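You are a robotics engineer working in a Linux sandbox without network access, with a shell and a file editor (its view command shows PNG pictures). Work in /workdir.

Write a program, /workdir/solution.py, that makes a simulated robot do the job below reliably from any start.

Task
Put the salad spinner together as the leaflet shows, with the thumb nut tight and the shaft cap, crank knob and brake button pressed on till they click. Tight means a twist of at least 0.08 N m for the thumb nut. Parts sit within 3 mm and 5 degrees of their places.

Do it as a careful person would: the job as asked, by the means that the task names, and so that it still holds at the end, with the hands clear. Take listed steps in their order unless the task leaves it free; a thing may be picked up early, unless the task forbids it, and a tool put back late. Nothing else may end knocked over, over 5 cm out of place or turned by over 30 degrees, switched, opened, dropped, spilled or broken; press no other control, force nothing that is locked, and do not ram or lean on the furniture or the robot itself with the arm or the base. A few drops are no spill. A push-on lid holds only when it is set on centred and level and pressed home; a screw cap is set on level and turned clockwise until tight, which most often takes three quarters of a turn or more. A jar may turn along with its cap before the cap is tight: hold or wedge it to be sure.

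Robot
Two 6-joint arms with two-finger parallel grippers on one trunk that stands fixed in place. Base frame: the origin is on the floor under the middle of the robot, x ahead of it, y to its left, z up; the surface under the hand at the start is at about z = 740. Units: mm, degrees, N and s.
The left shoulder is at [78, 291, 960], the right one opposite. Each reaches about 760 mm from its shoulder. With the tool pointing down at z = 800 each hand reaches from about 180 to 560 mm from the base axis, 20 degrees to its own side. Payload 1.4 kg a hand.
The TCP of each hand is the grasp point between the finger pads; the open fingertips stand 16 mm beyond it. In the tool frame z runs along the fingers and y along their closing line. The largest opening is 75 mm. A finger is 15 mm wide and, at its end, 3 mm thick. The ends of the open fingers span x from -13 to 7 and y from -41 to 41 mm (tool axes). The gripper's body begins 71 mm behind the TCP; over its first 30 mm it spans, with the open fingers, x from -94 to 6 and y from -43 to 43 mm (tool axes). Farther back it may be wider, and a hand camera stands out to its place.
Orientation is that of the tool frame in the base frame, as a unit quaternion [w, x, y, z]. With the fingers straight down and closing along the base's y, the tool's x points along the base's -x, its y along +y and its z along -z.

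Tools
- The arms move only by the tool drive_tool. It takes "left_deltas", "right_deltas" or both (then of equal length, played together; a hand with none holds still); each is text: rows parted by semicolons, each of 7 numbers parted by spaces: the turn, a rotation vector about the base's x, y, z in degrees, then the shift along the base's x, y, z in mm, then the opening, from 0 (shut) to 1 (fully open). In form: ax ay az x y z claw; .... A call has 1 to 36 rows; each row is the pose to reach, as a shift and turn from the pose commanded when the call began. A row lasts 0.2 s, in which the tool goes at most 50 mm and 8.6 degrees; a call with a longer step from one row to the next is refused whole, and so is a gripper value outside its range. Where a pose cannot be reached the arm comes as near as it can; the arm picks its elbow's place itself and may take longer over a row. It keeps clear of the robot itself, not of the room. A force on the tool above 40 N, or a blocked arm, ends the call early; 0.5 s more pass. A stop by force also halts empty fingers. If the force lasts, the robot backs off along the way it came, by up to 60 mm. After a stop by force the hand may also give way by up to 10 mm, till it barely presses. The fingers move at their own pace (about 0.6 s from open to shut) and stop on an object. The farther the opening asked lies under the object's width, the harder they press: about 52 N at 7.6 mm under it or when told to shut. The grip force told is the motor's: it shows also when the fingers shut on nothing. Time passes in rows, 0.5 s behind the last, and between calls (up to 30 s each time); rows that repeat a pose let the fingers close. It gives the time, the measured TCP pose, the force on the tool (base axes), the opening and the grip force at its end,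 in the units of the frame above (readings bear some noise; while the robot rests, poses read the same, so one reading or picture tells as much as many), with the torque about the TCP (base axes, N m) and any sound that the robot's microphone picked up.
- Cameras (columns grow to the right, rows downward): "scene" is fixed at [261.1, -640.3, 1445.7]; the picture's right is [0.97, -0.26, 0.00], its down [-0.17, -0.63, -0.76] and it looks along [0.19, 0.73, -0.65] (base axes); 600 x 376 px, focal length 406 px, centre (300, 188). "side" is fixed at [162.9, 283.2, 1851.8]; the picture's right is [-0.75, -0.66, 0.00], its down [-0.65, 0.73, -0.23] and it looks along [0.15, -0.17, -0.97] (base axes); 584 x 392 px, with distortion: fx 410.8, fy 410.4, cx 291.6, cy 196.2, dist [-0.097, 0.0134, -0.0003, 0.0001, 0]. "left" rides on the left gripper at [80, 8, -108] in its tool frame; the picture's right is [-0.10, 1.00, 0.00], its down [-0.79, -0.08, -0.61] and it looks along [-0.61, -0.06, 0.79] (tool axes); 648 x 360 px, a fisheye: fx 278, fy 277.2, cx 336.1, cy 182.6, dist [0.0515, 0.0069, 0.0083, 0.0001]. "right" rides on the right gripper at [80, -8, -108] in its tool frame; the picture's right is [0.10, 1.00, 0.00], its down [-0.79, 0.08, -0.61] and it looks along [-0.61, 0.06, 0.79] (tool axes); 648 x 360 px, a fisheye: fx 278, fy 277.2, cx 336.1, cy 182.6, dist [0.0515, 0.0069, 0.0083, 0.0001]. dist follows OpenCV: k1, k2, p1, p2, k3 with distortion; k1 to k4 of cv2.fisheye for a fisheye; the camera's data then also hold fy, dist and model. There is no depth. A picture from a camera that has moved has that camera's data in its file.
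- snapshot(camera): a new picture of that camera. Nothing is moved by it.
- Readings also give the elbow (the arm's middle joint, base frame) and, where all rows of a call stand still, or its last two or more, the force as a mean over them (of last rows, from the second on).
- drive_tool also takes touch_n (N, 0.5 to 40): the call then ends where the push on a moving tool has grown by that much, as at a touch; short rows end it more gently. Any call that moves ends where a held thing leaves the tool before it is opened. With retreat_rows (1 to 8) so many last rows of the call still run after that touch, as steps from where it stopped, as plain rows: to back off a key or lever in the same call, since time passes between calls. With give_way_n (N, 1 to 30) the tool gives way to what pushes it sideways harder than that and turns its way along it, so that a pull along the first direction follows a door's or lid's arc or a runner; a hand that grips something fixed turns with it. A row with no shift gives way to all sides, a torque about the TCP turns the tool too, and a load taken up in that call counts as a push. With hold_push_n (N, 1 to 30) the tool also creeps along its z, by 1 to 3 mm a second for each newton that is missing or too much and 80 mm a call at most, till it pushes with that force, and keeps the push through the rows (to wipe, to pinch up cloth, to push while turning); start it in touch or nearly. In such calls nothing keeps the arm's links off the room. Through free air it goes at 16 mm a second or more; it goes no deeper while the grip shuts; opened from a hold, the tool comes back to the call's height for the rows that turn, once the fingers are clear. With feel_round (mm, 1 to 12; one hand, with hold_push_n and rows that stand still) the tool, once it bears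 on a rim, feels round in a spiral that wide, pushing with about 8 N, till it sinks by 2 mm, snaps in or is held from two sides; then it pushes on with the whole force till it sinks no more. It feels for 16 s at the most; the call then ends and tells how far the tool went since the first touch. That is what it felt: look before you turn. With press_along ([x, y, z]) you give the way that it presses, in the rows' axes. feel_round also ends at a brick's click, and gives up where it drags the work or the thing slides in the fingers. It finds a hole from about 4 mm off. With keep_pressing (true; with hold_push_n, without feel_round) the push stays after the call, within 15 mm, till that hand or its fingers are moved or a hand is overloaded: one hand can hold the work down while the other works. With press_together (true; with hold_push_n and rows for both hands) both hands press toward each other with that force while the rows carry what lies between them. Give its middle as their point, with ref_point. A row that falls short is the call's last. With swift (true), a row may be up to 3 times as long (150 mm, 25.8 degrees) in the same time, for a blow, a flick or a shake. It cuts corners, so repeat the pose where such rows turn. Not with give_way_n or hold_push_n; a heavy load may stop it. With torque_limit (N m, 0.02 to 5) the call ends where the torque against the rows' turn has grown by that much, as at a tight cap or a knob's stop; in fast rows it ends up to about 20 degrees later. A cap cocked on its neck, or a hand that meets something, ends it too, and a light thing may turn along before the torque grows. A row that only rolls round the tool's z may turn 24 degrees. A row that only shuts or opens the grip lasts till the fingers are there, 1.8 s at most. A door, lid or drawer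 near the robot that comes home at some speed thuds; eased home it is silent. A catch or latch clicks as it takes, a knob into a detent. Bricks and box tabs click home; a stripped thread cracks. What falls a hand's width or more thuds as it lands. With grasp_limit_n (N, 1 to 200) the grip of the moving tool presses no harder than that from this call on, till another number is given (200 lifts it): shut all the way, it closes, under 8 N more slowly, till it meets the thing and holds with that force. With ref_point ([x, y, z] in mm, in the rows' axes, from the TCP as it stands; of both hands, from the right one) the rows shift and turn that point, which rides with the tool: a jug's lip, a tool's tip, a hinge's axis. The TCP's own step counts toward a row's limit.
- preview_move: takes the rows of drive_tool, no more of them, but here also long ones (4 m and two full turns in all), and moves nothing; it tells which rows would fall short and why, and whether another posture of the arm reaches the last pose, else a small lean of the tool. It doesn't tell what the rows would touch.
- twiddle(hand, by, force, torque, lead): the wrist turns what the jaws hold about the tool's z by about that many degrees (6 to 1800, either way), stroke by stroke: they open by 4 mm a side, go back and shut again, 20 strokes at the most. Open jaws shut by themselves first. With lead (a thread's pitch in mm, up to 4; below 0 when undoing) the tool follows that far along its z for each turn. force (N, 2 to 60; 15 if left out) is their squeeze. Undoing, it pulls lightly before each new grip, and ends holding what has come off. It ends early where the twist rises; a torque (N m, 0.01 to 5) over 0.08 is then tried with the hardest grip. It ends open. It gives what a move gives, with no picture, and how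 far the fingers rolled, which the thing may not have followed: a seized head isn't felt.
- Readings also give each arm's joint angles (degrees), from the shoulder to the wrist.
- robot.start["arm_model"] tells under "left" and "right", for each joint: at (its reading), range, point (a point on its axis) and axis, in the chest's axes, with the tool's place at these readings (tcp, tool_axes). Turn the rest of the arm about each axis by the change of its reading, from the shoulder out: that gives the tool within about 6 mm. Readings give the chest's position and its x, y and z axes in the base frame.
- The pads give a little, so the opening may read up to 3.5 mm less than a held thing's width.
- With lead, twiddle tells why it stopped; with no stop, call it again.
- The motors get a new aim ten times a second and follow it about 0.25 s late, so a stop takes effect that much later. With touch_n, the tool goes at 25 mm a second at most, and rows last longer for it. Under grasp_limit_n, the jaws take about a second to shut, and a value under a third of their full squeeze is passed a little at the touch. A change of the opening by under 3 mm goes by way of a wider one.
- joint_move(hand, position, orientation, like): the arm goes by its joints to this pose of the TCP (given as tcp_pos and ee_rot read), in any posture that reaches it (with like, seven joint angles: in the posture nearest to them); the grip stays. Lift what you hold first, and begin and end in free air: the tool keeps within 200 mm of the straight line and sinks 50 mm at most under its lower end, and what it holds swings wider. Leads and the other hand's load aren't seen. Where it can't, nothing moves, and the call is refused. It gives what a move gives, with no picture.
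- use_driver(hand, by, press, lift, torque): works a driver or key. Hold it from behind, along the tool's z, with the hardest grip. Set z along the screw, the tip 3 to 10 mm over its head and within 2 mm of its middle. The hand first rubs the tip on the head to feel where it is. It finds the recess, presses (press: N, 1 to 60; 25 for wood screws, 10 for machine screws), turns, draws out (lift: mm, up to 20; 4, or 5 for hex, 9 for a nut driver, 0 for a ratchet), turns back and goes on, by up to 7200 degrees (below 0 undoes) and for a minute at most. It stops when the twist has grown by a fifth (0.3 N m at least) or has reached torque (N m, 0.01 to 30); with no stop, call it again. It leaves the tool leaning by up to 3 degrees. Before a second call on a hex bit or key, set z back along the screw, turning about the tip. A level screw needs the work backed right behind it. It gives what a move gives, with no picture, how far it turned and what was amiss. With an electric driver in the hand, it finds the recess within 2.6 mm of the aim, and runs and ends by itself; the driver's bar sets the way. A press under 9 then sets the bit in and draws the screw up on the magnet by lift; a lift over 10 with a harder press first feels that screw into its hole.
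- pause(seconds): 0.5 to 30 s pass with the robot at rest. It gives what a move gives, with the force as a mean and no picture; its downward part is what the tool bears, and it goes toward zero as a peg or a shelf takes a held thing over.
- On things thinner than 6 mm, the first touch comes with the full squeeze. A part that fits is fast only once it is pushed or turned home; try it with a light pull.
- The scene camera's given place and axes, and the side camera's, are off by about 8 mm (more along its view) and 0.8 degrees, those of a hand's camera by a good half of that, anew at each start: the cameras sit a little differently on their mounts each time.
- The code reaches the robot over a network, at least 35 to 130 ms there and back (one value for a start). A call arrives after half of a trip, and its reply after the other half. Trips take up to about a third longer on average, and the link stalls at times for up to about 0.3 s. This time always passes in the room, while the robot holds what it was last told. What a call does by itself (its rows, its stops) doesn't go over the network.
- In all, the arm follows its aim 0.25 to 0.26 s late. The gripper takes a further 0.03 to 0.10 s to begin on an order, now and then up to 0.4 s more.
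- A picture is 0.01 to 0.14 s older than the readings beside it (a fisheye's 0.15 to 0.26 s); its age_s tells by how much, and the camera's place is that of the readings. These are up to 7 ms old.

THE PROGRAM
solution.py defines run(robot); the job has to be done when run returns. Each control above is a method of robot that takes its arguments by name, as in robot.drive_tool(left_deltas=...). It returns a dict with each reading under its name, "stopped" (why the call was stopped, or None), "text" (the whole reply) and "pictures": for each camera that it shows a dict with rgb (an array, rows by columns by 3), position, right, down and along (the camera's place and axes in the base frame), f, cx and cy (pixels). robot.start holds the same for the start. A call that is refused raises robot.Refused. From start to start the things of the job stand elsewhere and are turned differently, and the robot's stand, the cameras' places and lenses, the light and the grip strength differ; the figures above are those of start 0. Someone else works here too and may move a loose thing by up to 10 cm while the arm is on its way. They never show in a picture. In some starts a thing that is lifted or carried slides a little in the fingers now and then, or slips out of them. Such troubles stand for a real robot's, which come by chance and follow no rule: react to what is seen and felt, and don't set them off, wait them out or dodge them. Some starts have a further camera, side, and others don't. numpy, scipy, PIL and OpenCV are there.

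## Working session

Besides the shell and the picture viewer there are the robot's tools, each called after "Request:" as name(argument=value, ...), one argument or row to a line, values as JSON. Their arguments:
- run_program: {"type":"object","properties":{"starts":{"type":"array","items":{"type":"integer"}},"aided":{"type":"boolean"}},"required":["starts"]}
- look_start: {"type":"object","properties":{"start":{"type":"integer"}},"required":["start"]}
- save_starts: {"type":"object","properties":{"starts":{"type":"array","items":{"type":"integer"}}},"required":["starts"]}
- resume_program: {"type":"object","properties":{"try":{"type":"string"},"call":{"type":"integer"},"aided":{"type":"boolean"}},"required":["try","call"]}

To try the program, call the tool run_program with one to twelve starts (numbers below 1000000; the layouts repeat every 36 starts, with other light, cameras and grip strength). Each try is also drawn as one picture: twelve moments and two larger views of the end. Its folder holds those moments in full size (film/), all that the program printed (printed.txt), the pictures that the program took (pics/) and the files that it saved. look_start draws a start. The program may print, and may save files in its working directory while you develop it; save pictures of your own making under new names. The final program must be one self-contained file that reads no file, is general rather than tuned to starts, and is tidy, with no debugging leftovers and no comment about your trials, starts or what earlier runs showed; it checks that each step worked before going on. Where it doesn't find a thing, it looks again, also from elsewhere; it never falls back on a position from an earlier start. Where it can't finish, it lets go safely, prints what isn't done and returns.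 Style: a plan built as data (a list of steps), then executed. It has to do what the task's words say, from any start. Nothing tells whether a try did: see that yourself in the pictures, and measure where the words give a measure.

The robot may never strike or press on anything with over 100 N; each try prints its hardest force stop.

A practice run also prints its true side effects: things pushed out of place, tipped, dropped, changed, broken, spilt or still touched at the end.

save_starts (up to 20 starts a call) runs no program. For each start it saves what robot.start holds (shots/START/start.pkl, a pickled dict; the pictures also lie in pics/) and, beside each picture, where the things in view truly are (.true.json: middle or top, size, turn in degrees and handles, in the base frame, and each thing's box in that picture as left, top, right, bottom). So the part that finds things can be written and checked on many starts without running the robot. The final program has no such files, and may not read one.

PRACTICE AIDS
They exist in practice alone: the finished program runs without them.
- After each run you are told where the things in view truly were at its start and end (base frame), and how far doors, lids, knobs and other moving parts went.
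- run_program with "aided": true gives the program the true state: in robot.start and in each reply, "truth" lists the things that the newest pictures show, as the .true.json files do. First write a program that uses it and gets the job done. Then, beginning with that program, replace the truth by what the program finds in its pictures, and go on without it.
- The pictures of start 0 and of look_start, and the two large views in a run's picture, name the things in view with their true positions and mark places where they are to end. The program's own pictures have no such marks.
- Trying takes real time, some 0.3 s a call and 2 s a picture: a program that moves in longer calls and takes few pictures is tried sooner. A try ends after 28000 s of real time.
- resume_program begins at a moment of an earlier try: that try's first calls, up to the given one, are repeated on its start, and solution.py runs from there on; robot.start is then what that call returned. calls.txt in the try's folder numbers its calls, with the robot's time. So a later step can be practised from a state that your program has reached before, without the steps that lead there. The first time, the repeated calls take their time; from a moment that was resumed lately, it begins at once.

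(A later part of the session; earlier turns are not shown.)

```bash
cd /workdir && cat src/p7*.py
```

```text
# ---------------------------------------------------------------- the job

@dataclass(frozen=True)
class Step:
    """A part goes to a seat on its host. It first touches entry mm above that and waits at hover mm."""
    part: str
    host: str
    seat: tuple
    entry: float
    hover: float
    finish: str


PLAN = [
    Step('basket', 'bowl', (0, 0, 8.4), 12, 45, 'set'),
    Step('disc', 'bowl', (0, 0, 77), 7, 28, 'set'),
    Step('lid', 'bowl', (0, 0, 87), 8, 42, 'set'),
    Step('gear', 'disc', (0, 0, 21.5), 20.5, 28, 'key'),
    Step('cap', 'disc', (0, 0, 34), 8, 16, 'click'),
    Step('wheel', 'lid', (*STUD, 12), 31, 39, 'mesh'),
    Step('nut', 'lid', (*STUD, 33), 10, 18, 'screw'),
    Step('knob', 'wheel', (*CRANK_PIN, 11), 13, 21, 'click'),
    Step('button', 'lid', (*PEG, 11.2), 8, 16, 'click'),
]
ATTEMPTS = 9
TURNING = Site((0, 0, 10), 24, 20)
TWISTS = [(20, 6, .2), (25, 10, .25)]  # squeeze, push and torque limit: to run the nut down, and to tighten it
PARK = (200, 500, 1000, 50, 0)
SURVEYS = [[(250, 380, 980, 10, 0), (350, 420, 980, -40, 10), (470, 260, 960, -10, 25), (380, 120, 985, 30, 8),
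            (340, 50, 980, -40, 18)],
           [(330, 480, 990, 30, 10), (400, 330, 1000, 0, 15), (260, 200, 980, -25, 0), (430, 60, 980, -20, 30)]]


def stand(side, x, y, z, yaw, pitch):
    way = 1 if side == 'left' else -1
    return pose((x, y * way, z), tool_axes(yaw * way, pitch))


class Builder:
    """Carries out the plan."""

    def __init__(self, robot):
        self.world, readings = World(), dict(robot.start)
        self.arms = [Arm(robot, self.world, side, readings) for side in SIDES]
        self.first_pictures = robot.start['pictures']
        self.unsure, self.close_ups, self.tried, self.parked = set(SMALL), [], [], set()

    # -------- moving and looking

    def other(self, arm):
        return self.arms[arm is self.arms[0]]

    def frame(self, name):
        body = self.world.bodies[name]
        return self.arms[SIDES.index(body.carrier)].tool @ body.rest if body.carrier in SIDES else self.world.frame(name)

    def travel(self, arm, goal, opening=None, alone=True):
        if alone:
            self.park(self.other(arm))
        self.parked.discard(arm)
        load = carry(self.world.bodies[arm.held].rest, SKIN[arm.held]) if arm.held else np.zeros((0, 3))
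        path = Room(arm, self.other(arm)).route(goal, max(arm.width, opening or 0), load)
        arm.opening, arm.trim = arm.opening if opening is None else opening, np.zeros(6)
        arm.follow(path)

    def park(self, arm):
        if arm not in self.parked:
            self.travel(arm, stand(arm.side, *PARK), FULL_OPENING, alone=False)
            self.parked.add(arm)

    def picture(self, arm, data=None):
        data = data or arm.call('snapshot', camera=arm.side)['pictures'][arm.side]
        stances = self.world.note({a.side: Stance(a.side, a.chain, a.read, a.width) for a in self.arms})
        return Picture(data, arm.side, stances, arm.mount, self.world.gains[arm.side])

    def survey(self, stands):
        pictures = []
        for arm in self.arms:
            for place in stands:
                self.travel(arm, stand(arm.side, *place), FULL_OPENING)
                pictures.append(self.picture(arm))
        return pictures

    def get_bearings(self):
        pictures = [self.picture(arm, self.first_pictures[arm.side]) for arm in self.arms]
        for stands in SURVEYS:
            pictures += self.survey(stands)
            before = self.world.belief.copy()
            try:
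                self.world.calibrate(pictures)
                break
            except Trouble:
                self.world.belief, self.world.bodies = before, {}
        else:
            raise Trouble('the large parts were not found')
        for name in SMALL:
            score, foot = self.world.search(name, pictures)[0]
            if score > .3:
                options = self.world.rests(name, foot)[:None if name == 'wheel' else 1]
                self.world.accept(self.world.choose(name, pictures, options, reach=6)[0])

    def glance(self, point, distance, earlier=()):
        """A picture of a point from the arm that gets the best view of it."""
        eyes = [self.world.sight(picture).eye for picture in earlier]
        views = [(*Room(arm).view(point, distance, 55, eyes), arm) for arm in self.arms]
        cost, goal, arm = min(views, key=lambda view: view[0] + 3 * (view[2] in self.parked))
        if not np.isfinite(cost):
            raise Trouble('there is no room for a look')
        self.travel(arm, goal, FULL_OPENING)
        return self.picture(arm)

    def watch(self, arm, point, distance, sweep=()):
        """Brings the other arm where it sees a point from the side; returns the arms that see it."""
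        watcher = self.other(arm)
        cost, goal = Room(watcher, arm, sweep=sweep).view(point, distance, 30, [carry(arm.tool, EYE)])
        if np.isfinite(cost):
            self.travel(watcher, goal, FULL_OPENING, alone=False)
        return [arm, watcher][:1 + int(np.isfinite(cost))]

    def update(self, pictures, without=()):
        """Fits what is known to new pictures. Things that have left their places are sought nearby."""
        world = self.world
        names = [name for name in world.bodies if name not in without and world.root(name) not in self.unsure]
        fingers = [(arm.side, way) for arm in self.arms for way in FINGERS if not arm.held]
        fit = world.fit(pictures, names + fingers)
        gone = [name for name in names if name in COLOUR
                and fit.evidence(*world.group(name)) > 14 and fit.share(*world.group(name)) < .25]
        if gone:
            fit = world.fit(pictures, [name for name in names if world.root(name) not in gone] + fingers)
        world.accept(fit)
        for name in gone:
            self.unsure.add(name)
            self.seek(self.top() if name == 'bowl' else name, pictures)
        return fit

    def top(self):
        """The uppermost large part of what has been built."""
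        return next(name for name in LARGE if self.world.root(name) == 'bowl')

    def seek(self, name, pictures):
        """Looks for a thing round its last place, and takes note if it has moved. Tells whether it was seen."""
        world = self.world
        known = name in world.bodies
        score, foot = world.search(name, pictures, world.middle(name) if known else None)[0]
        if score < {'bowl': .2}.get(name, .3 if name in LARGE else .45):
            return False
        if not known or norm(foot - world.middle(name) * [1, 1, 0] - foot * Z) > 4 + SHAPES[name].radius / 2.5:
            root = world.root(name) if known else name
            world.put(root, pose(foot, world.frame(root)[:3, :3] if root == 'bowl' else np.eye(3)), [8, 8, .3, .2, .2, 0])
            self.unsure.add(root)
            self.close_ups = []
        return True

    def locate(self, name):
        """Looks at a loose part, or at what has been built, from several sides until its pose is certain."""
        world, self.close_ups = self.world, []
        seen = self.top() if name == 'bowl' else name
        self.unsure.add(name)
        distance, misses = 240 if name in LARGE else 175, 0
        for _ in range(8):
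            if name not in world.bodies or misses > 1:
                pictures, misses = self.survey(SURVEYS[len(self.tried) % 2]), 0
                self.update(pictures)
                if name != 'bowl':
                    world.bodies.pop(name, None)
                if not self.seek(seen, pictures):
                    break
            picture = self.glance(world.middle(seen), 290 if misses else distance, self.close_ups)
            self.update([picture])
            if not self.seek(seen, [picture]):
                misses += 1
                continue
            self.close_ups = self.close_ups[-2:] + [picture]
            if len(self.close_ups) > 1 and self.identify(name, seen, self.close_ups):
                self.unsure.discard(name)
                return
        raise Trouble(f'the {name} was not found')

    def identify(self, name, seen, pictures):
        """Works out how a thing lies; tells whether the pictures leave no doubt."""
        world, before = self.world, self.world.bodies[name]
        foot = world.search(seen, pictures, world.middle(seen), 40)[0][1]
        if name == 'bowl':
            options = [(pose(place, before.rest[:3, :3]), [10, 10, .3, .2, .2, 0], 0)
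                       for place in (foot, before.rest[:3, 3])]
            if seen == 'lid':
                world.bodies[name] = Body(None, options[0][0])
                world.turn_to('lid', world.find_handle(pictures, world.frame('lid')))
                world.belief.loosen('lid', 8 * np.eye(6)[5])
        else:
            options = world.rests(name, foot)
            if name == 'lid':
                options = [(world.find_handle(pictures, rest), *others) for rest, *others in options]
        fit, lead = world.choose(name, pictures, options, reach=24 if name in LARGE else 10, along={seen} - {name})
        if fit.share(seen) < (.35 if name in LARGE else .45) or (lead < .08 and len(pictures) < 3):
            world.bodies[name] = before
            return False
        world.accept(fit)
        self.tell_ends(name, pictures)
        return True

    def tell_ends(self, name, pictures):
        """Settles what the outline leaves open: which end is the top, or where the wheel's pin is."""
        world = self.world
        if name == 'wheel':
            world.turn_to(name, world.find_pin(pictures, world.frame(name)))
        elif name == 'gear' and world.frame(name)[:3, 2] @ [-.3, 0, 1] < 0:
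            world.turn_over(name)
        elif name in TUMBLING[1:] and world.upside_down(name, pictures):
            world.turn_over(name)

    # -------- taking and setting down

    def goals(self, step):
        """The poses in which a part may end, and what speaks against each."""
        yaws = np.arange(0, 360, 15) + 7
        goals = self.world.frame(step.host) @ pose(step.seat, about(Z, yaws))
        spots = {'lid': ((STUD, 1), (PEG, .3)), 'wheel': ((CRANK_PIN, .3),)}.get(step.part, ())
        costs = np.zeros(len(goals))
        for spot, weight in spots:
            stretch = np.min([norm((carry(goals, [[*spot, 0]])[:, 0] - arm.chain.base)[:, :2]) for arm in self.arms], 0)
            costs += weight * (np.maximum(stretch - 470, 0) / 32) ** 2
        return goals, costs - costs.min()

    def choose_move(self, step):
        """The next move for a part, and whether it ends on the seat."""
        planner, frame = Planner(self.arms, step.part, self.tried), self.world.frame(step.part)
        goals, costs = self.goals(step)
        direct = planner.direct(frame, goals, costs, step.hover)
        if direct and direct.cost < 22:
            return direct, True
        detour = planner.by_way_of(frame, goals, costs, step.hover)
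        if direct and (not detour or direct.cost < detour.cost + 4):
            return direct, True
        if not detour:
            raise Trouble(f'the {step.part} cannot be gripped')
        return detour, False

    def take(self, name, move):
        world, arm, site = self.world, move.arm, move.site
        self.tried.append(move)
        planned = world.frame(name)
        skin, spot = carry(planned, SKIN[name]), carry(planned, site.point)
        lift = skin[norm((skin - spot)[:, :2]) < 45, 2].max() + 14 - spot[2]
        self.travel(arm, shifted(planned @ move.grasp, Z * lift), site.width + GRIP_ROOM)
        world.belief.loosen(name, [.5, .5, .2, 0, 0, 0])
        picture = self.picture(arm)
        share = self.update([picture]).share(name)
        if name not in self.unsure and name in SMALL:
            self.tell_ends(name, self.close_ups + [picture])
        if share < .35 or name in self.unsure or norm(turn_of(world.frame(name)[:3, :3] @ planned[:3, :3].T)) > 20:
            self.unsure.add(name)
            raise Trouble(f'the {name} does not lie as it seemed')
        target = world.frame(name) @ move.grasp
        arm.settle(shifted(target, Z * lift), 1.2)
        arm.glide(target, -lift)
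        arm.set_fingers(0, grasp_limit_n=site.force)
        self.unsure.add(name)
        if not -4.5 < arm.width - site.width < 3:
            arm.set_fingers(site.width + GRIP_ROOM)
            arm.rise(lift)
            raise Trouble(f'the fingers missed the {name}')
        rest = inverse(arm.tool) @ world.frame(name)
        world.put(name, shifted(rest, -Y * carry(rest, site.point)[1]),
                  [.8, .8, .8, 1.5, 1.5, min(SHAPES[name].period, 5)], arm.side)
        arm.held, arm.held_width = name, arm.width
        self.unsure.discard(name)
        arm.rise(lift + 12)

    def let_go(self, arm, lift):
        name, frame = arm.held, self.frame(arm.held)
        arm.held = None
        self.world.put(name, frame, [2, 2, 2, 3, 3, min(SHAPES[name].period, 6)])
        self.unsure.add(name)
        arm.set_fingers(arm.held_width + RELEASE_ROOM + 1)
        arm.rise(lift)

    def set_down(self, arm, goal):
        target = goal @ inverse(self.world.bodies[arm.held].rest)
        self.travel(arm, shifted(target, 24 * Z))
        arm.glide(target, -24)
        self.let_go(arm, 40)

    # -------- mounting

    def seat(self, step):
        """The pose on the seat that is nearest to the part's own."""
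        host, axes = self.world.frame(step.host), self.frame(step.part)[:3, :3]
        seat = pose(carry(host, step.seat), between(axes[:, 2], host[:3, 2]) @ axes)
        if step.finish == 'mesh' and self.world.root(step.part) in SIDES:
            gear, pitch = self.world.frame('gear'), SHAPES['wheel'].period
            line = heading(seat[:3, 3] - gear[:3, 3])
            phase = (line - heading(gear[:3, 0])) / SHAPES['gear'].period
            seat = seat @ pose(axes=about(Z, wrapped(line + 180 - (.5 - phase) * pitch - heading(seat[:3, 0]), pitch)))
        return seat

    def above_seat(self, step):
        return (self.frame(step.part) - self.seat(step))[2, 3]

    def jostled(self):
        """Allows for what a touch may have done to the things built so far."""
        for name, spread in (('bowl', [1, 1, 0, 0, 0, 0]), ('lid', [.2, .2, .1, .1, .1, 2]),
                             ('gear', [0, 0, 0, 0, 0, 5]), ('wheel', [0, 0, 0, 0, 0, 2])):
            if name in self.world.bodies and self.world.root(name) == 'bowl':
                self.world.belief.loosen(name, spread)

    def see_in_hand(self, step, pictures):
        """Finds the held part and its host in pictures."""
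        world, name = self.world, step.part
        self.update(pictures, [name])
        if 'bowl' in self.unsure:
            raise Trouble('the bowl is not where it was')
        world.belief.loosen(name, [.4, .4, .4, .7, .7, min(SHAPES[name].period, 2)])
        fit = world.fit(pictures, [name])
        if fit.share(name) < .55:
            body = world.bodies[name]
            twists = (-12, 0, 12) if name == 'gear' else (0,)
            options = [(spun(body.rest, TIP, about(Y, swing)) @ pose(axes=about(Z, twist)),
                        [3, 3, 3, 5, 5, min(SHAPES[name].period, 5)], abs(swing) / 400)
                       for swing, twist in product((0, -12, 12, -25, 25), twists)]
            fit = world.choose(name, pictures, options, body.carrier)[0]
        if fit.share(name) < .3:
            raise Trouble(f'the {name} does not sit in the hand as it should')
        world.accept(fit)

    def line_up(self, arm, step, eyes):
        """Brings the held part right over its seat; returns the tool's pose there."""
        tolerance = 1. if step.finish == 'set' else .55
        for again in range(5):
            self.see_in_hand(step, [self.picture(eye) for eye in eyes])
            target = shifted(self.seat(step), Z * step.hover) @ inverse(self.world.bodies[step.part].rest)
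            miss = norm((self.frame(step.part) - self.seat(step))[:2, 3])
            skew = norm(turn_of(target[:3, :3] @ arm.tool[:3, :3].T))
            if again and miss < tolerance and skew < 1.5:
                break
            if skew > 25:
                raise Trouble(f'the {step.part} has turned in the hand')
            arm.settle(target, tolerance)
            if again and miss < 2 and skew < 3:
                break
            eyes = eyes if miss > 8 or skew > 5 else eyes[:1]
        return target

    def sink(self, arm, step, hover):
        """Lowers the part until it bears, feeling for the way in where it stands on something."""
        free = step.hover - step.entry - 2
        arm.glide(shifted(hover, -Z * free), -free)
        self.jostled()
        arm.press(3, rows=8 + round(step.entry / 3))
        if self.above_seat(step) > step.entry - 2.5:
            arm.press(8, rows=4, feel_round=4)
            arm.press(3, rows=6)
        for sweep in {'key': (35, -70, 70, -70), 'mesh': (6, -12, 12, -12)}.get(step.finish, ()):
            if self.above_seat(step) > 3:
                arm.press(3, path=arm.swing(self.frame(step.part)[:3, 3], sweep))
        height = self.above_seat(step)
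        if -5 < height < (step.entry - 2 if step.finish in ('click', 'screw') else 3):
            return True
        arm.relax()
        arm.rise(step.hover - height)
        return False

    def click(self, arm):
        for force in (14, 22, 30):
            if arm.press(force, rows=14).get('heard'):
                return True
        return False

    def mount(self, arm, step, goal):
        self.travel(arm, shifted(goal, Z * step.hover) @ inverse(self.world.bodies[step.part].rest))
        point = np.r_[goal[:2, 3], max(goal[2, 3] + step.hover, BOARD_TOP + 100)]
        eyes = self.watch(arm, point, 260 if step.part in LARGE else 200)
        for _ in range(3):
            if self.sink(arm, step, self.line_up(arm, step, eyes)):
                break
        else:
            raise Trouble(f'the {step.part} does not go on')
        clicked = step.finish != 'click' or self.click(arm)
        arm.relax()
        self.let_go(arm, 45)
        self.check(step, [self.picture(eye) for eye in eyes])
        if not clicked:
            raise Trouble(f'the {step.part} did not click')

    def check(self, step, pictures):
        """Makes sure in pictures that a part is on its seat, and from then on counts it with its host."""
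        world, name = self.world, step.part
        self.update(pictures, [name])
        seat, lifts = inverse(world.frame(step.host)) @ self.seat(step), (0, THREAD_CAUGHT, step.entry)
        twists = np.arange(3) * SHAPES[name].period / 3 if name in TOOTHED else (0,)
        options = [(seat @ pose(Z * lift, about(Z, wrapped(twist, SHAPES[name].period or 1))),
                    [1.5, 1.5, 2, 1.5, 1.5, min(SHAPES[name].period, 5)], 0) for lift, twist in product(lifts, twists)]
        fit = world.choose(name, pictures, options, step.host, reach=4)[0]
        off = inverse(seat) @ world.bodies[name].rest @ nudge(fit.belief[name])
        world.accept(fit)
        highest = THREAD_CAUGHT + 1.8 if step.finish == 'screw' else 2.2
        if fit.share(name) < .3 or norm(off[:2, 3]) > 2.5 or off[2, 3] > highest or tilt_of(off[:3, 2]) > 4:
            world.put(name, world.frame(name), [2, 2, 2, 3, 3, min(SHAPES[name].period, 6)])
            if fit.share(name) > .45:
                self.unsure.discard(name)
            raise Trouble(f'the {name} is not on its seat')
        world.put(name, seat @ pose(off[:3, 3] * Z * (step.finish == 'screw'), about(Z, heading(off[:3, 0]))),
                  [.5, .5, .5, .3, .3, min(SHAPES[name].period, 2)], step.host)
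        self.unsure.discard(name)

    def stroke(self, arm, step, sweep, grip, push, torque):
        """Takes the nut, turns it along a sweep and lets go; returns the turn made and whether the twist stopped it."""
        nut = self.world.frame(step.part)[:3, 3]
        arm.follow(arm.joints_for(shifted(sweep[1::-1], nut)))
        arm.set_fingers(0, grasp_limit_n=grip)
        start = heading(arm.tool[:3, 1])
        self.jostled()
        stopped = arm.press(push, path=arm.swing(nut, -STROKE_STEP * (len(sweep) - 1)), torque_limit=torque)['stopped']
        turned = (start - heading(arm.tool[:3, 1]) + 90) % 360 - 90
        arm.set_fingers(TURNING.width + TURN_ROOM)
        arm.follow(arm.joints_for(shifted(sweep[round(max(turned, 0) / STROKE_STEP)::-1], nut)))
        return turned, bool(stopped)

    def tighten(self, step):
        """Screws the nut down stroke by stroke, until it has reached its seat and twice held against the twist."""
        world, name = self.world, step.part
        frame = world.frame(name)
        seat = self.seat(step)
        cost, sweep, arm = min(((*Room(arm, without=[name]).strokes(seat, TURNING), arm) for arm in self.arms),
                               key=lambda option: option[0])
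        if sweep is None:
            raise Trouble('there is no room to turn the nut')
        first = shifted(sweep[0], frame[:3, 3])
        self.travel(arm, shifted(first, 24 * Z), TURNING.width + TURN_ROOM)
        eyes = self.watch(arm, frame[:3, 3], 200, arm.joints_for(shifted(sweep[::3], frame[:3, 3])))
        self.update([self.picture(eye) for eye in eyes])
        first = shifted(sweep[0], world.frame(name)[:3, 3])
        arm.settle(shifted(first, 24 * Z), 1)
        arm.glide(first, -24)
        holds, total = 0, 0
        while holds < 2:
            lid = world.frame('lid')
            turned, stopped = self.stroke(arm, step, sweep[:7] if holds else sweep, *TWISTS[holds])
            total += max(turned, 30)
            drop = min(turned / 360 * THREAD_PITCH, max(self.above_seat(step), 0))
            world.bodies[name].rest = shifted(world.bodies[name].rest, -Z * drop)
            world.belief.loosen(name, [0, 0, .15, 0, 0, 0])
            world.belief.loosen('lid', 4 * np.eye(6)[5])
            fit = self.update([self.picture(eye) for eye in eyes[-1:]])
            dragged = wrapped(heading(lid[:3, 0]) - heading(world.frame('lid')[:3, 0]))
            self.note(turned, stopped, dragged, fit)
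            if 'bowl' in self.unsure or total > 12 * 360:
                raise Trouble('the nut does not go down')
            holds = holds + 1 if (stopped or dragged > 3) and self.above_seat(step) < 1.3 else 0
        arm.rise(45)

    def note(self, *values):
        pass

    def recover(self):
        """Frees the hands after a mishap."""
        for arm in self.arms:
            arm.aim = None
            if arm.held and arm.width < arm.held_width - 5:
                name, below = arm.held, self.frame(arm.held)[:3, 3]
                arm.held, arm.opening = None, FULL_OPENING
                self.world.put(name, pose(np.r_[below[:2], self.world.ground(below, True)]), [8, 8, 1, 1, 1, 0])
                self.unsure.add(name)
                arm.rise(30)
            elif arm.held:
                planner, frame = Planner([arm], arm.held, []), self.frame(arm.held)
                grasp, site = inverse(self.world.bodies[arm.held].rest), self.tried[-1].site
                pitch = np.degrees(np.arctan2(-grasp[2, 0], -grasp[2, 2]))
                holds = [(planner.rooms[0], site, np.zeros(1), grasp[None], np.array([pitch]))]
                move = cheapest(planner.set_down(holds, spot) for _, spot in planner.free_spots(frame, 5))
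                if move:
                    self.set_down(arm, move.goal)

    def carry_out(self, step):
        self.tried, trouble = [], None
        for _ in range(ATTEMPTS):
            try:
                if trouble:
                    self.recover()
                if step.part not in self.world.bodies or self.world.bodies[step.part].carrier != step.host:
                    for name in ('bowl', step.part):
                        if name in self.unsure:
                            self.locate(name)
                    move, last = self.choose_move(step)
                    self.take(step.part, move)
                    if not last:
                        self.set_down(move.arm, move.goal)
                        self.tried, trouble = [], None
                        continue
                    self.mount(move.arm, step, move.goal)
                if step.finish == 'screw':
                    self.tighten(step)
                return
            except Trouble as latest:
                trouble = latest
                print(f'{step.part}: {trouble}')
        raise trouble or Trouble(f'the {step.part} could not be brought to its seat')


def run(robot):
    builder, done = Builder(robot), 0
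    try:
        builder.get_bearings()
        for step in PLAN:
            builder.carry_out(step)
            done += 1
        print('The salad spinner is put together.')
    except Trouble as trouble:
        print(f'Stopped, because {trouble}. Not done:', ', '.join(step.part for step in PLAN[done:]))
    for tidy in (builder.recover, *(lambda arm=arm: builder.park(arm) for arm in builder.arms)):
        try:
            tidy()
        except Trouble as trouble:
            print(f'While clearing the hands: {trouble}')
```

```bash
cd /workdir && cat src/p3*.py
```

```text
# ---------------------------------------------------------------- pictures

WOOD = np.log([208., 156., 89.])


def ramp(value, low, high):
    return np.clip((value - low) / (high - low), 0, 1)


def likeness(colour, rgb):
    """How much each pixel looks like the named colour, from 0 to 1."""
    logs = np.log(rgb + 8) - WOOD
    warm, deep = logs[..., 0] - logs[..., 1], logs[..., 1] - logs[..., 2]
    bright, greenish = np.log(rgb.max(-1) + 8) - WOOD[0], deep / 2 - warm
    if colour == 'green':
        return ramp(-warm, .14, .3) * ramp(greenish, .15, .3)
    if colour == 'yellow':
        return ramp(deep, .2, .4) * ramp(greenish, .1, .25) * ramp(warm, -.38, -.24)
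    if colour == 'red':
        return ramp(warm - deep, .25, .55) * ramp(warm, 0, .15)
    if colour == 'orange':
        return ramp(warm - .25 * np.minimum(deep, .6) + .15 * bright, .08, .28) * ramp(deep - warm, -.5, -.3)
    if colour == 'tinted':
        return ramp(greenish, .04, .15)
    neutral = ramp(-abs(greenish), -.25, -.13)
    if colour == 'black':
        return ramp(-bright - .8 * np.minimum(deep, 0), .7, 1.2) * neutral
    return ramp(-deep, .1, .3) * ramp(bright, -1., -.6) * neutral


def pixels(image, spots):
    flat = np.asarray(spots, np.float32).reshape(-1, 2)
    padded = np.resize(flat, (len(flat) // 512 + 1, 512, 2))
    values = cv2.remap(image, padded, None, cv2.INTER_LINEAR, borderMode=cv2.BORDER_REPLICATE)
    return values.reshape((-1,) + image.shape[2:])[:len(flat)].reshape(spots.shape[:-1] + image.shape[2:])


class Picture:
    """A hand camera's picture, with the stances of both arms when it was taken."""

    def __init__(self, data, side, stances, mount, gains):
        self.side, self.stances, self.mount = side, stances, mount
        self.rgb = cv2.GaussianBlur((data['rgb'] * gains).astype(np.float32), (0, 0), .6)
        self.focal, self.centre = np.array([data['f'], data['fy']]), np.array([data['cx'], data['cy']])
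        self.angles = np.linspace(0, 1.7, 1000)
        self.radii = self.angles * np.polyval(np.r_[data['dist'][::-1], 1], self.angles ** 2)

    def project(self, points):
        off_axis = norm(points[..., :2]) + 1e-9
        radius = np.interp(np.arctan2(off_axis, points[..., 2]), self.angles, self.radii)
        return points[..., :2] * (radius / off_axis)[..., None] * self.focal + self.centre

    def rays(self, spots):
        flat = (spots - self.centre) / self.focal
        angle = np.interp(norm(flat), self.radii, self.angles)[..., None]
        return np.concatenate([unit(flat) * np.sin(angle), np.cos(angle)], -1)

    def contains(self, spots):
        size = np.array(self.rgb.shape[1::-1])
        return ((spots > 3) & (spots < size - 4)).all(-1) & (norm(spots - self.centre) < 1.17 * self.focal[0])

    def edges(self, spots, normals, colours, reach):
        """Along each normal, the offset of the edge that suits the colour best, and how well."""
        steps = np.arange(-reach - 3, reach + 3.01, .5)
        rgb = pixels(self.rgb, spots[:, None] + steps[:, None] * normals[:, None])
        logs = np.log(rgb + 12)
        tone = 2 * logs - 1.35 * logs.mean(-1, keepdims=True)
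        slope = norm(np.gradient(tone, axis=1))
        suits = np.full((len(spots), len(steps) - 8), .5)
        for colour in set(colours) - {'any', 'pale', 'metal', 'crease'}:
            these = colours == colour
            if colour == 'light':
                level = logs[these].sum(-1)
                suits[these] = .6 * (level[:, 2:-6] > level[:, 6:-2])
            else:
                like = likeness(colour, rgb[these])
                suits[these] = .1 + .25 * like[:, :-8] + .65 * np.maximum(like[:, :-8] - like[:, 8:], 0)
        peak = (slope[:, 4:-4] >= slope[:, 3:-5]) & (slope[:, 4:-4] > slope[:, 5:-3])
        worth = peak * ramp(slope[:, 4:-4], .008, .06) * suits
        best = (worth * np.exp(-(steps[4:-4] / reach) ** 2)).argmax(1)
        rows = np.arange(len(spots))
        window = best[:, None] + np.arange(1, 8)
        steep = norm(np.gradient(rgb, axis=1))[rows[:, None], window]
        steep = np.maximum(steep - .5 * steep.max(1, keepdims=True), 0) + 1e-9
        return (steep * steps[window]).sum(1) / steep.sum(1), worth[rows, best]


# ---------------------------------------------------------------- what is believed

class Belief:
    """One Gaussian over all errors, in named blocks."""

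    def __init__(self):
        self.mean, self.cov, self.at = np.zeros(0), np.zeros((0, 0)), {}

    def __getitem__(self, key):
        return self.mean[self.at[key]]

    def copy(self):
        twin = Belief()
        twin.mean, twin.cov, twin.at = self.mean.copy(), self.cov.copy(), dict(self.at)
        return twin

    def reset(self, key, spread, mean=0.):
        if key not in self.at:
            self.at[key] = np.arange(len(spread)) + len(self.mean)
            self.mean, self.cov = np.pad(self.mean, (0, len(spread))), np.pad(self.cov, (0, len(spread)))
        at = self.at[key]
        self.mean[at], self.cov[at], self.cov[:, at] = mean, 0, 0
        self.loosen(key, spread)

    def loosen(self, key, spread):
        self.cov[self.at[key], self.at[key]] += np.square(spread)

    def follow(self, key, earlier, kept, spread):
        """A new block that keeps a share of an earlier one."""
        self.reset(key, np.sqrt(1 - kept ** 2) * spread)
        new, old = self.at[key], self.at[earlier]
        self.mean[new] = kept * self.mean[old]
        step = np.eye(len(self.mean))
        step[new, old] = kept
        self.cov = step @ self.cov @ step.T

    def drop(self, key):
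        kept = np.setdiff1d(np.arange(len(self.mean)), self.at.pop(key))
        self.mean, self.cov = self.mean[kept], self.cov[np.ix_(kept, kept)]
        self.at = {k: np.searchsorted(kept, at) for k, at in self.at.items()}

    def spread(self, key):
        return np.sqrt(np.abs(self.cov[self.at[key], self.at[key]]))


@dataclass
class Stance:
    """An arm's readings at one moment; stray names the error that belongs to just this posture."""
    side: str
    chain: Chain
    read: np.ndarray
    width: float
    stray: tuple = None

    def __post_init__(self):
        self.joints = self.chain.joints(self.read)
        self.torques = self.chain.weight_torques(self.joints)

    def frame(self, belief):
        """The tool's true pose, and its twist for each entry of the belief."""
        side, slopes = self.side, np.zeros((6, len(belief.mean)))
        offsets = [key for key in ((side, 'zero'), self.stray) if key in belief.at]
        joints = self.joints + belief[side, 'sag'] * self.torques + sum(belief[key] for key in offsets)
        twists = self.chain.twists(joints)
        twists[:3] += np.cross(belief[side, 'base'], twists[3:].T).T
        for key in offsets:
            slopes[:, belief.at[key]] = twists
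        slopes[:, belief.at[side, 'sag']] = twists * self.torques
        slopes[:3, belief.at[side, 'base']] = np.eye(3)
        return shifted(self.chain.tool(joints), belief[side, 'base']), slopes


@dataclass
class Body:
    """Where a part is: rest is its pose on its carrier, which is None, a part or an arm."""
    carrier: str
    rest: np.ndarray


def nudge(error):
    return pose(error[:3], turn(error[3:]))


class Sight:
    """All known things as one picture's camera should see them, given a belief."""

    def __init__(self, picture, bodies, belief, rough=False):
        self.picture, self.bodies, self.belief = picture, bodies, belief
        self.frames = {side: stance.frame(belief) for side, stance in picture.stances.items()}
        self.frames[None] = np.eye(4), np.zeros((6, len(belief.mean)))
        tool, slopes = self.frames[picture.side]
        self.camera = tool @ picture.mount @ nudge(belief[picture.side, 'mount'])
        self.camera_slopes = slopes.copy()
        self.camera_slopes[:, belief.at[picture.side, 'mount']] = motions(self.camera)
        self.eye, self.to_camera = self.camera[:3, 3], inverse(self.camera)
        self.shapes = {name: TOOTHLESS[name] if rough and name in TOOTHLESS else SHAPES[name] for name in bodies}
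        for side, stance in picture.stances.items():
            tool, slopes = self.frames[side]
            self.shapes[side] = PALM
            for way, shape in FINGERS.items():
                self.shapes[side, way] = shape
                self.frames[side, way] = tool @ pose(Y * way * stance.width / 2), slopes

    def frame(self, name):
        if name not in self.frames:
            body = self.bodies[name]
            carrier, slopes = self.frame(body.carrier)
            frame, slopes = carrier @ body.rest @ nudge(self.belief[name]), slopes.copy()
            slopes[:, self.belief.at[name]] = motions(frame)
            self.frames[name] = frame, slopes
        return self.frames[name]

    def project(self, points):
        return self.picture.project(carry(self.to_camera, points))

    def cast(self, spots, but=()):
        """Depth and colour of the nearest known thing behind each pixel."""
        rays = self.picture.rays(spots) @ self.camera[:3, :3].T
        depths, colours = np.full(len(rays), np.inf), np.full(len(rays), 'none', 'U8')
        for name, shape in self.shapes.items():
            frame = self.frame(name)[0]
            towards = carry(frame, shape.middle) - self.eye
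            near = np.flatnonzero(norm(np.cross(rays, towards)) < shape.extent)
            if len(near) and name not in but:
                depth, colour = shape.hit((self.eye - frame[:3, 3]) @ frame[:3, :3], rays[near] @ frame[:3, :3])
                nearer = depth < depths[near]
                depths[near[nearer]] = depth[nearer]
                colours[near[nearer]] = 'wood' if name == 'board' else colour[nearer]
        return depths, colours

    def outline(self, name):
        """The visible outline of a thing: points in its own frame, pixels, normals and colours."""
        shape, frame = self.shapes[name], self.frame(name)[0]
        points, tangents, one, other = shape.edges.transpose(1, 0, 2)
        towards = (self.eye - frame[:3, 3]) @ frame[:3, :3] - points
        front, back = (one * towards).sum(1) > 0, (other * towards).sum(1) > 0
        crease = shape.is_crease & front & back
        keep = np.flatnonzero(np.where(shape.is_mark, front, front != back) | crease)
        inner, colours = (shape.is_mark | crease)[keep], np.where(crease, 'crease', shape.colours)[keep]
        outward = np.where(shape.is_mark[:, None], other, one + other)
        spots, along, out = (self.project(carry(frame, points[keep] + .05 * step[keep]))
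                             for step in (0 * points, tangents, outward))
        normals = unit((along - spots)[:, ::-1] * [1, -1])
        normals *= np.sign(((out - spots) * normals).sum(1))[:, None]
        clear = norm(towards[keep]) * .975 - 1
        beside, colour = self.cast(spots + 1.5 * normals)
        within = self.cast(spots - 1.5 * normals, but=[name])[0]
        distinct = inner | ((colour != colours) & (colour != ''))
        seen = self.picture.contains(spots) & (np.minimum(beside, within) > clear) & distinct
        return points[keep][seen], spots[seen], normals[seen], colours[seen]

    def misfit(self, name, points, targets, normals):
        """Each outline point's distance from its edge in pixels, and its slope by the thing's twist."""
        points = carry(self.frame(name)[0], points)
        spots = self.project(points)
        slope = np.stack([((self.project(points + .05 * axis) - spots) * normals).sum(1) / .05
                          for axis in (X, Y, Z)], 1)
        return ((spots - targets) * normals).sum(1), np.c_[slope, np.cross(points, slope)]


@dataclass
class Fit:
    belief: Belief
    expected: dict = field(default_factory=dict)
    matched: dict = field(default_factory=dict)

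    def evidence(self, *names):
        return sum(self.expected.get(name, 0) for name in names)

    def share(self, *names):
        """The share of the things' outlines that the pictures confirm."""
        return sum(self.matched.get(name, 0) for name in names) / (self.evidence(*names) + 3)


FAINT = {'any': .5, 'crease': .7, 'pale': .6, 'metal': .3, 'light': .7}


def fit_outlines(pictures, bodies, prior, names, reaches, start=None):
    """Moves the belief until the outlines of the named things lie on the pictures' edges."""
    belief = prior.copy()
    belief.mean = belief.mean if start is None else start.copy()
    for reach in reaches:
        fit, matches, sights = Fit(belief), [], [Sight(p, bodies, belief, reach > 3) for p in pictures]
        for (index, sight), name in product(enumerate(sights), names):
            if isinstance(name, tuple) and name[0] != sight.picture.side:
                continue
            points, spots, normals, colours = sight.outline(name)
            if len(points) >= 4:
                offsets, worth = sight.picture.edges(spots, normals, colours, reach)
                trust = np.array([FAINT.get(colour, 1.) for colour in colours])
                good = ramp(worth, .08, .3)
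                matches.append((index, name, points, spots + offsets[:, None] * normals, normals, good * trust))
                fit.expected[name] = fit.expected.get(name, 0) + trust.sum()
                fit.matched[name] = fit.matched.get(name, 0) + (trust * good) @ np.exp(-(offsets / 1.1) ** 2)
        size = len(belief.mean)
        for again in range(2):
            sights = [Sight(p, bodies, belief) for p in pictures] if again else sights
            curvature, pull = np.zeros((size, size)), np.zeros(size)
            for index, name, points, targets, normals, trust in matches:
                sight = sights[index]
                misses, slopes = sight.misfit(name, points, targets, normals)
                weights = trust / (1 + (misses / (.45 * reach)) ** 2) ** 2
                weights /= (.16 * reach) ** 2 * max(1, len(points) / 40)
                rows = np.c_[slopes, misses, np.ones(len(points))]
                sums = rows.T @ (rows * weights[:, None])
                sums -= np.outer(sums[7], sums[7]) / (sums[7, 7] + 1 / .2 ** 2)
                link = sight.frame(name)[1] - sight.camera_slopes
                curvature += link.T @ sums[:6, :6] @ link
                pull += link.T @ sums[:6, 6]
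            belief.cov = np.linalg.solve(np.eye(size) + prior.cov @ curvature, prior.cov)
            belief.mean = prior.mean + belief.cov @ (curvature @ (belief.mean - prior.mean) - pull)
    belief.cov = (belief.cov + belief.cov.T) / 2
    return fit
```

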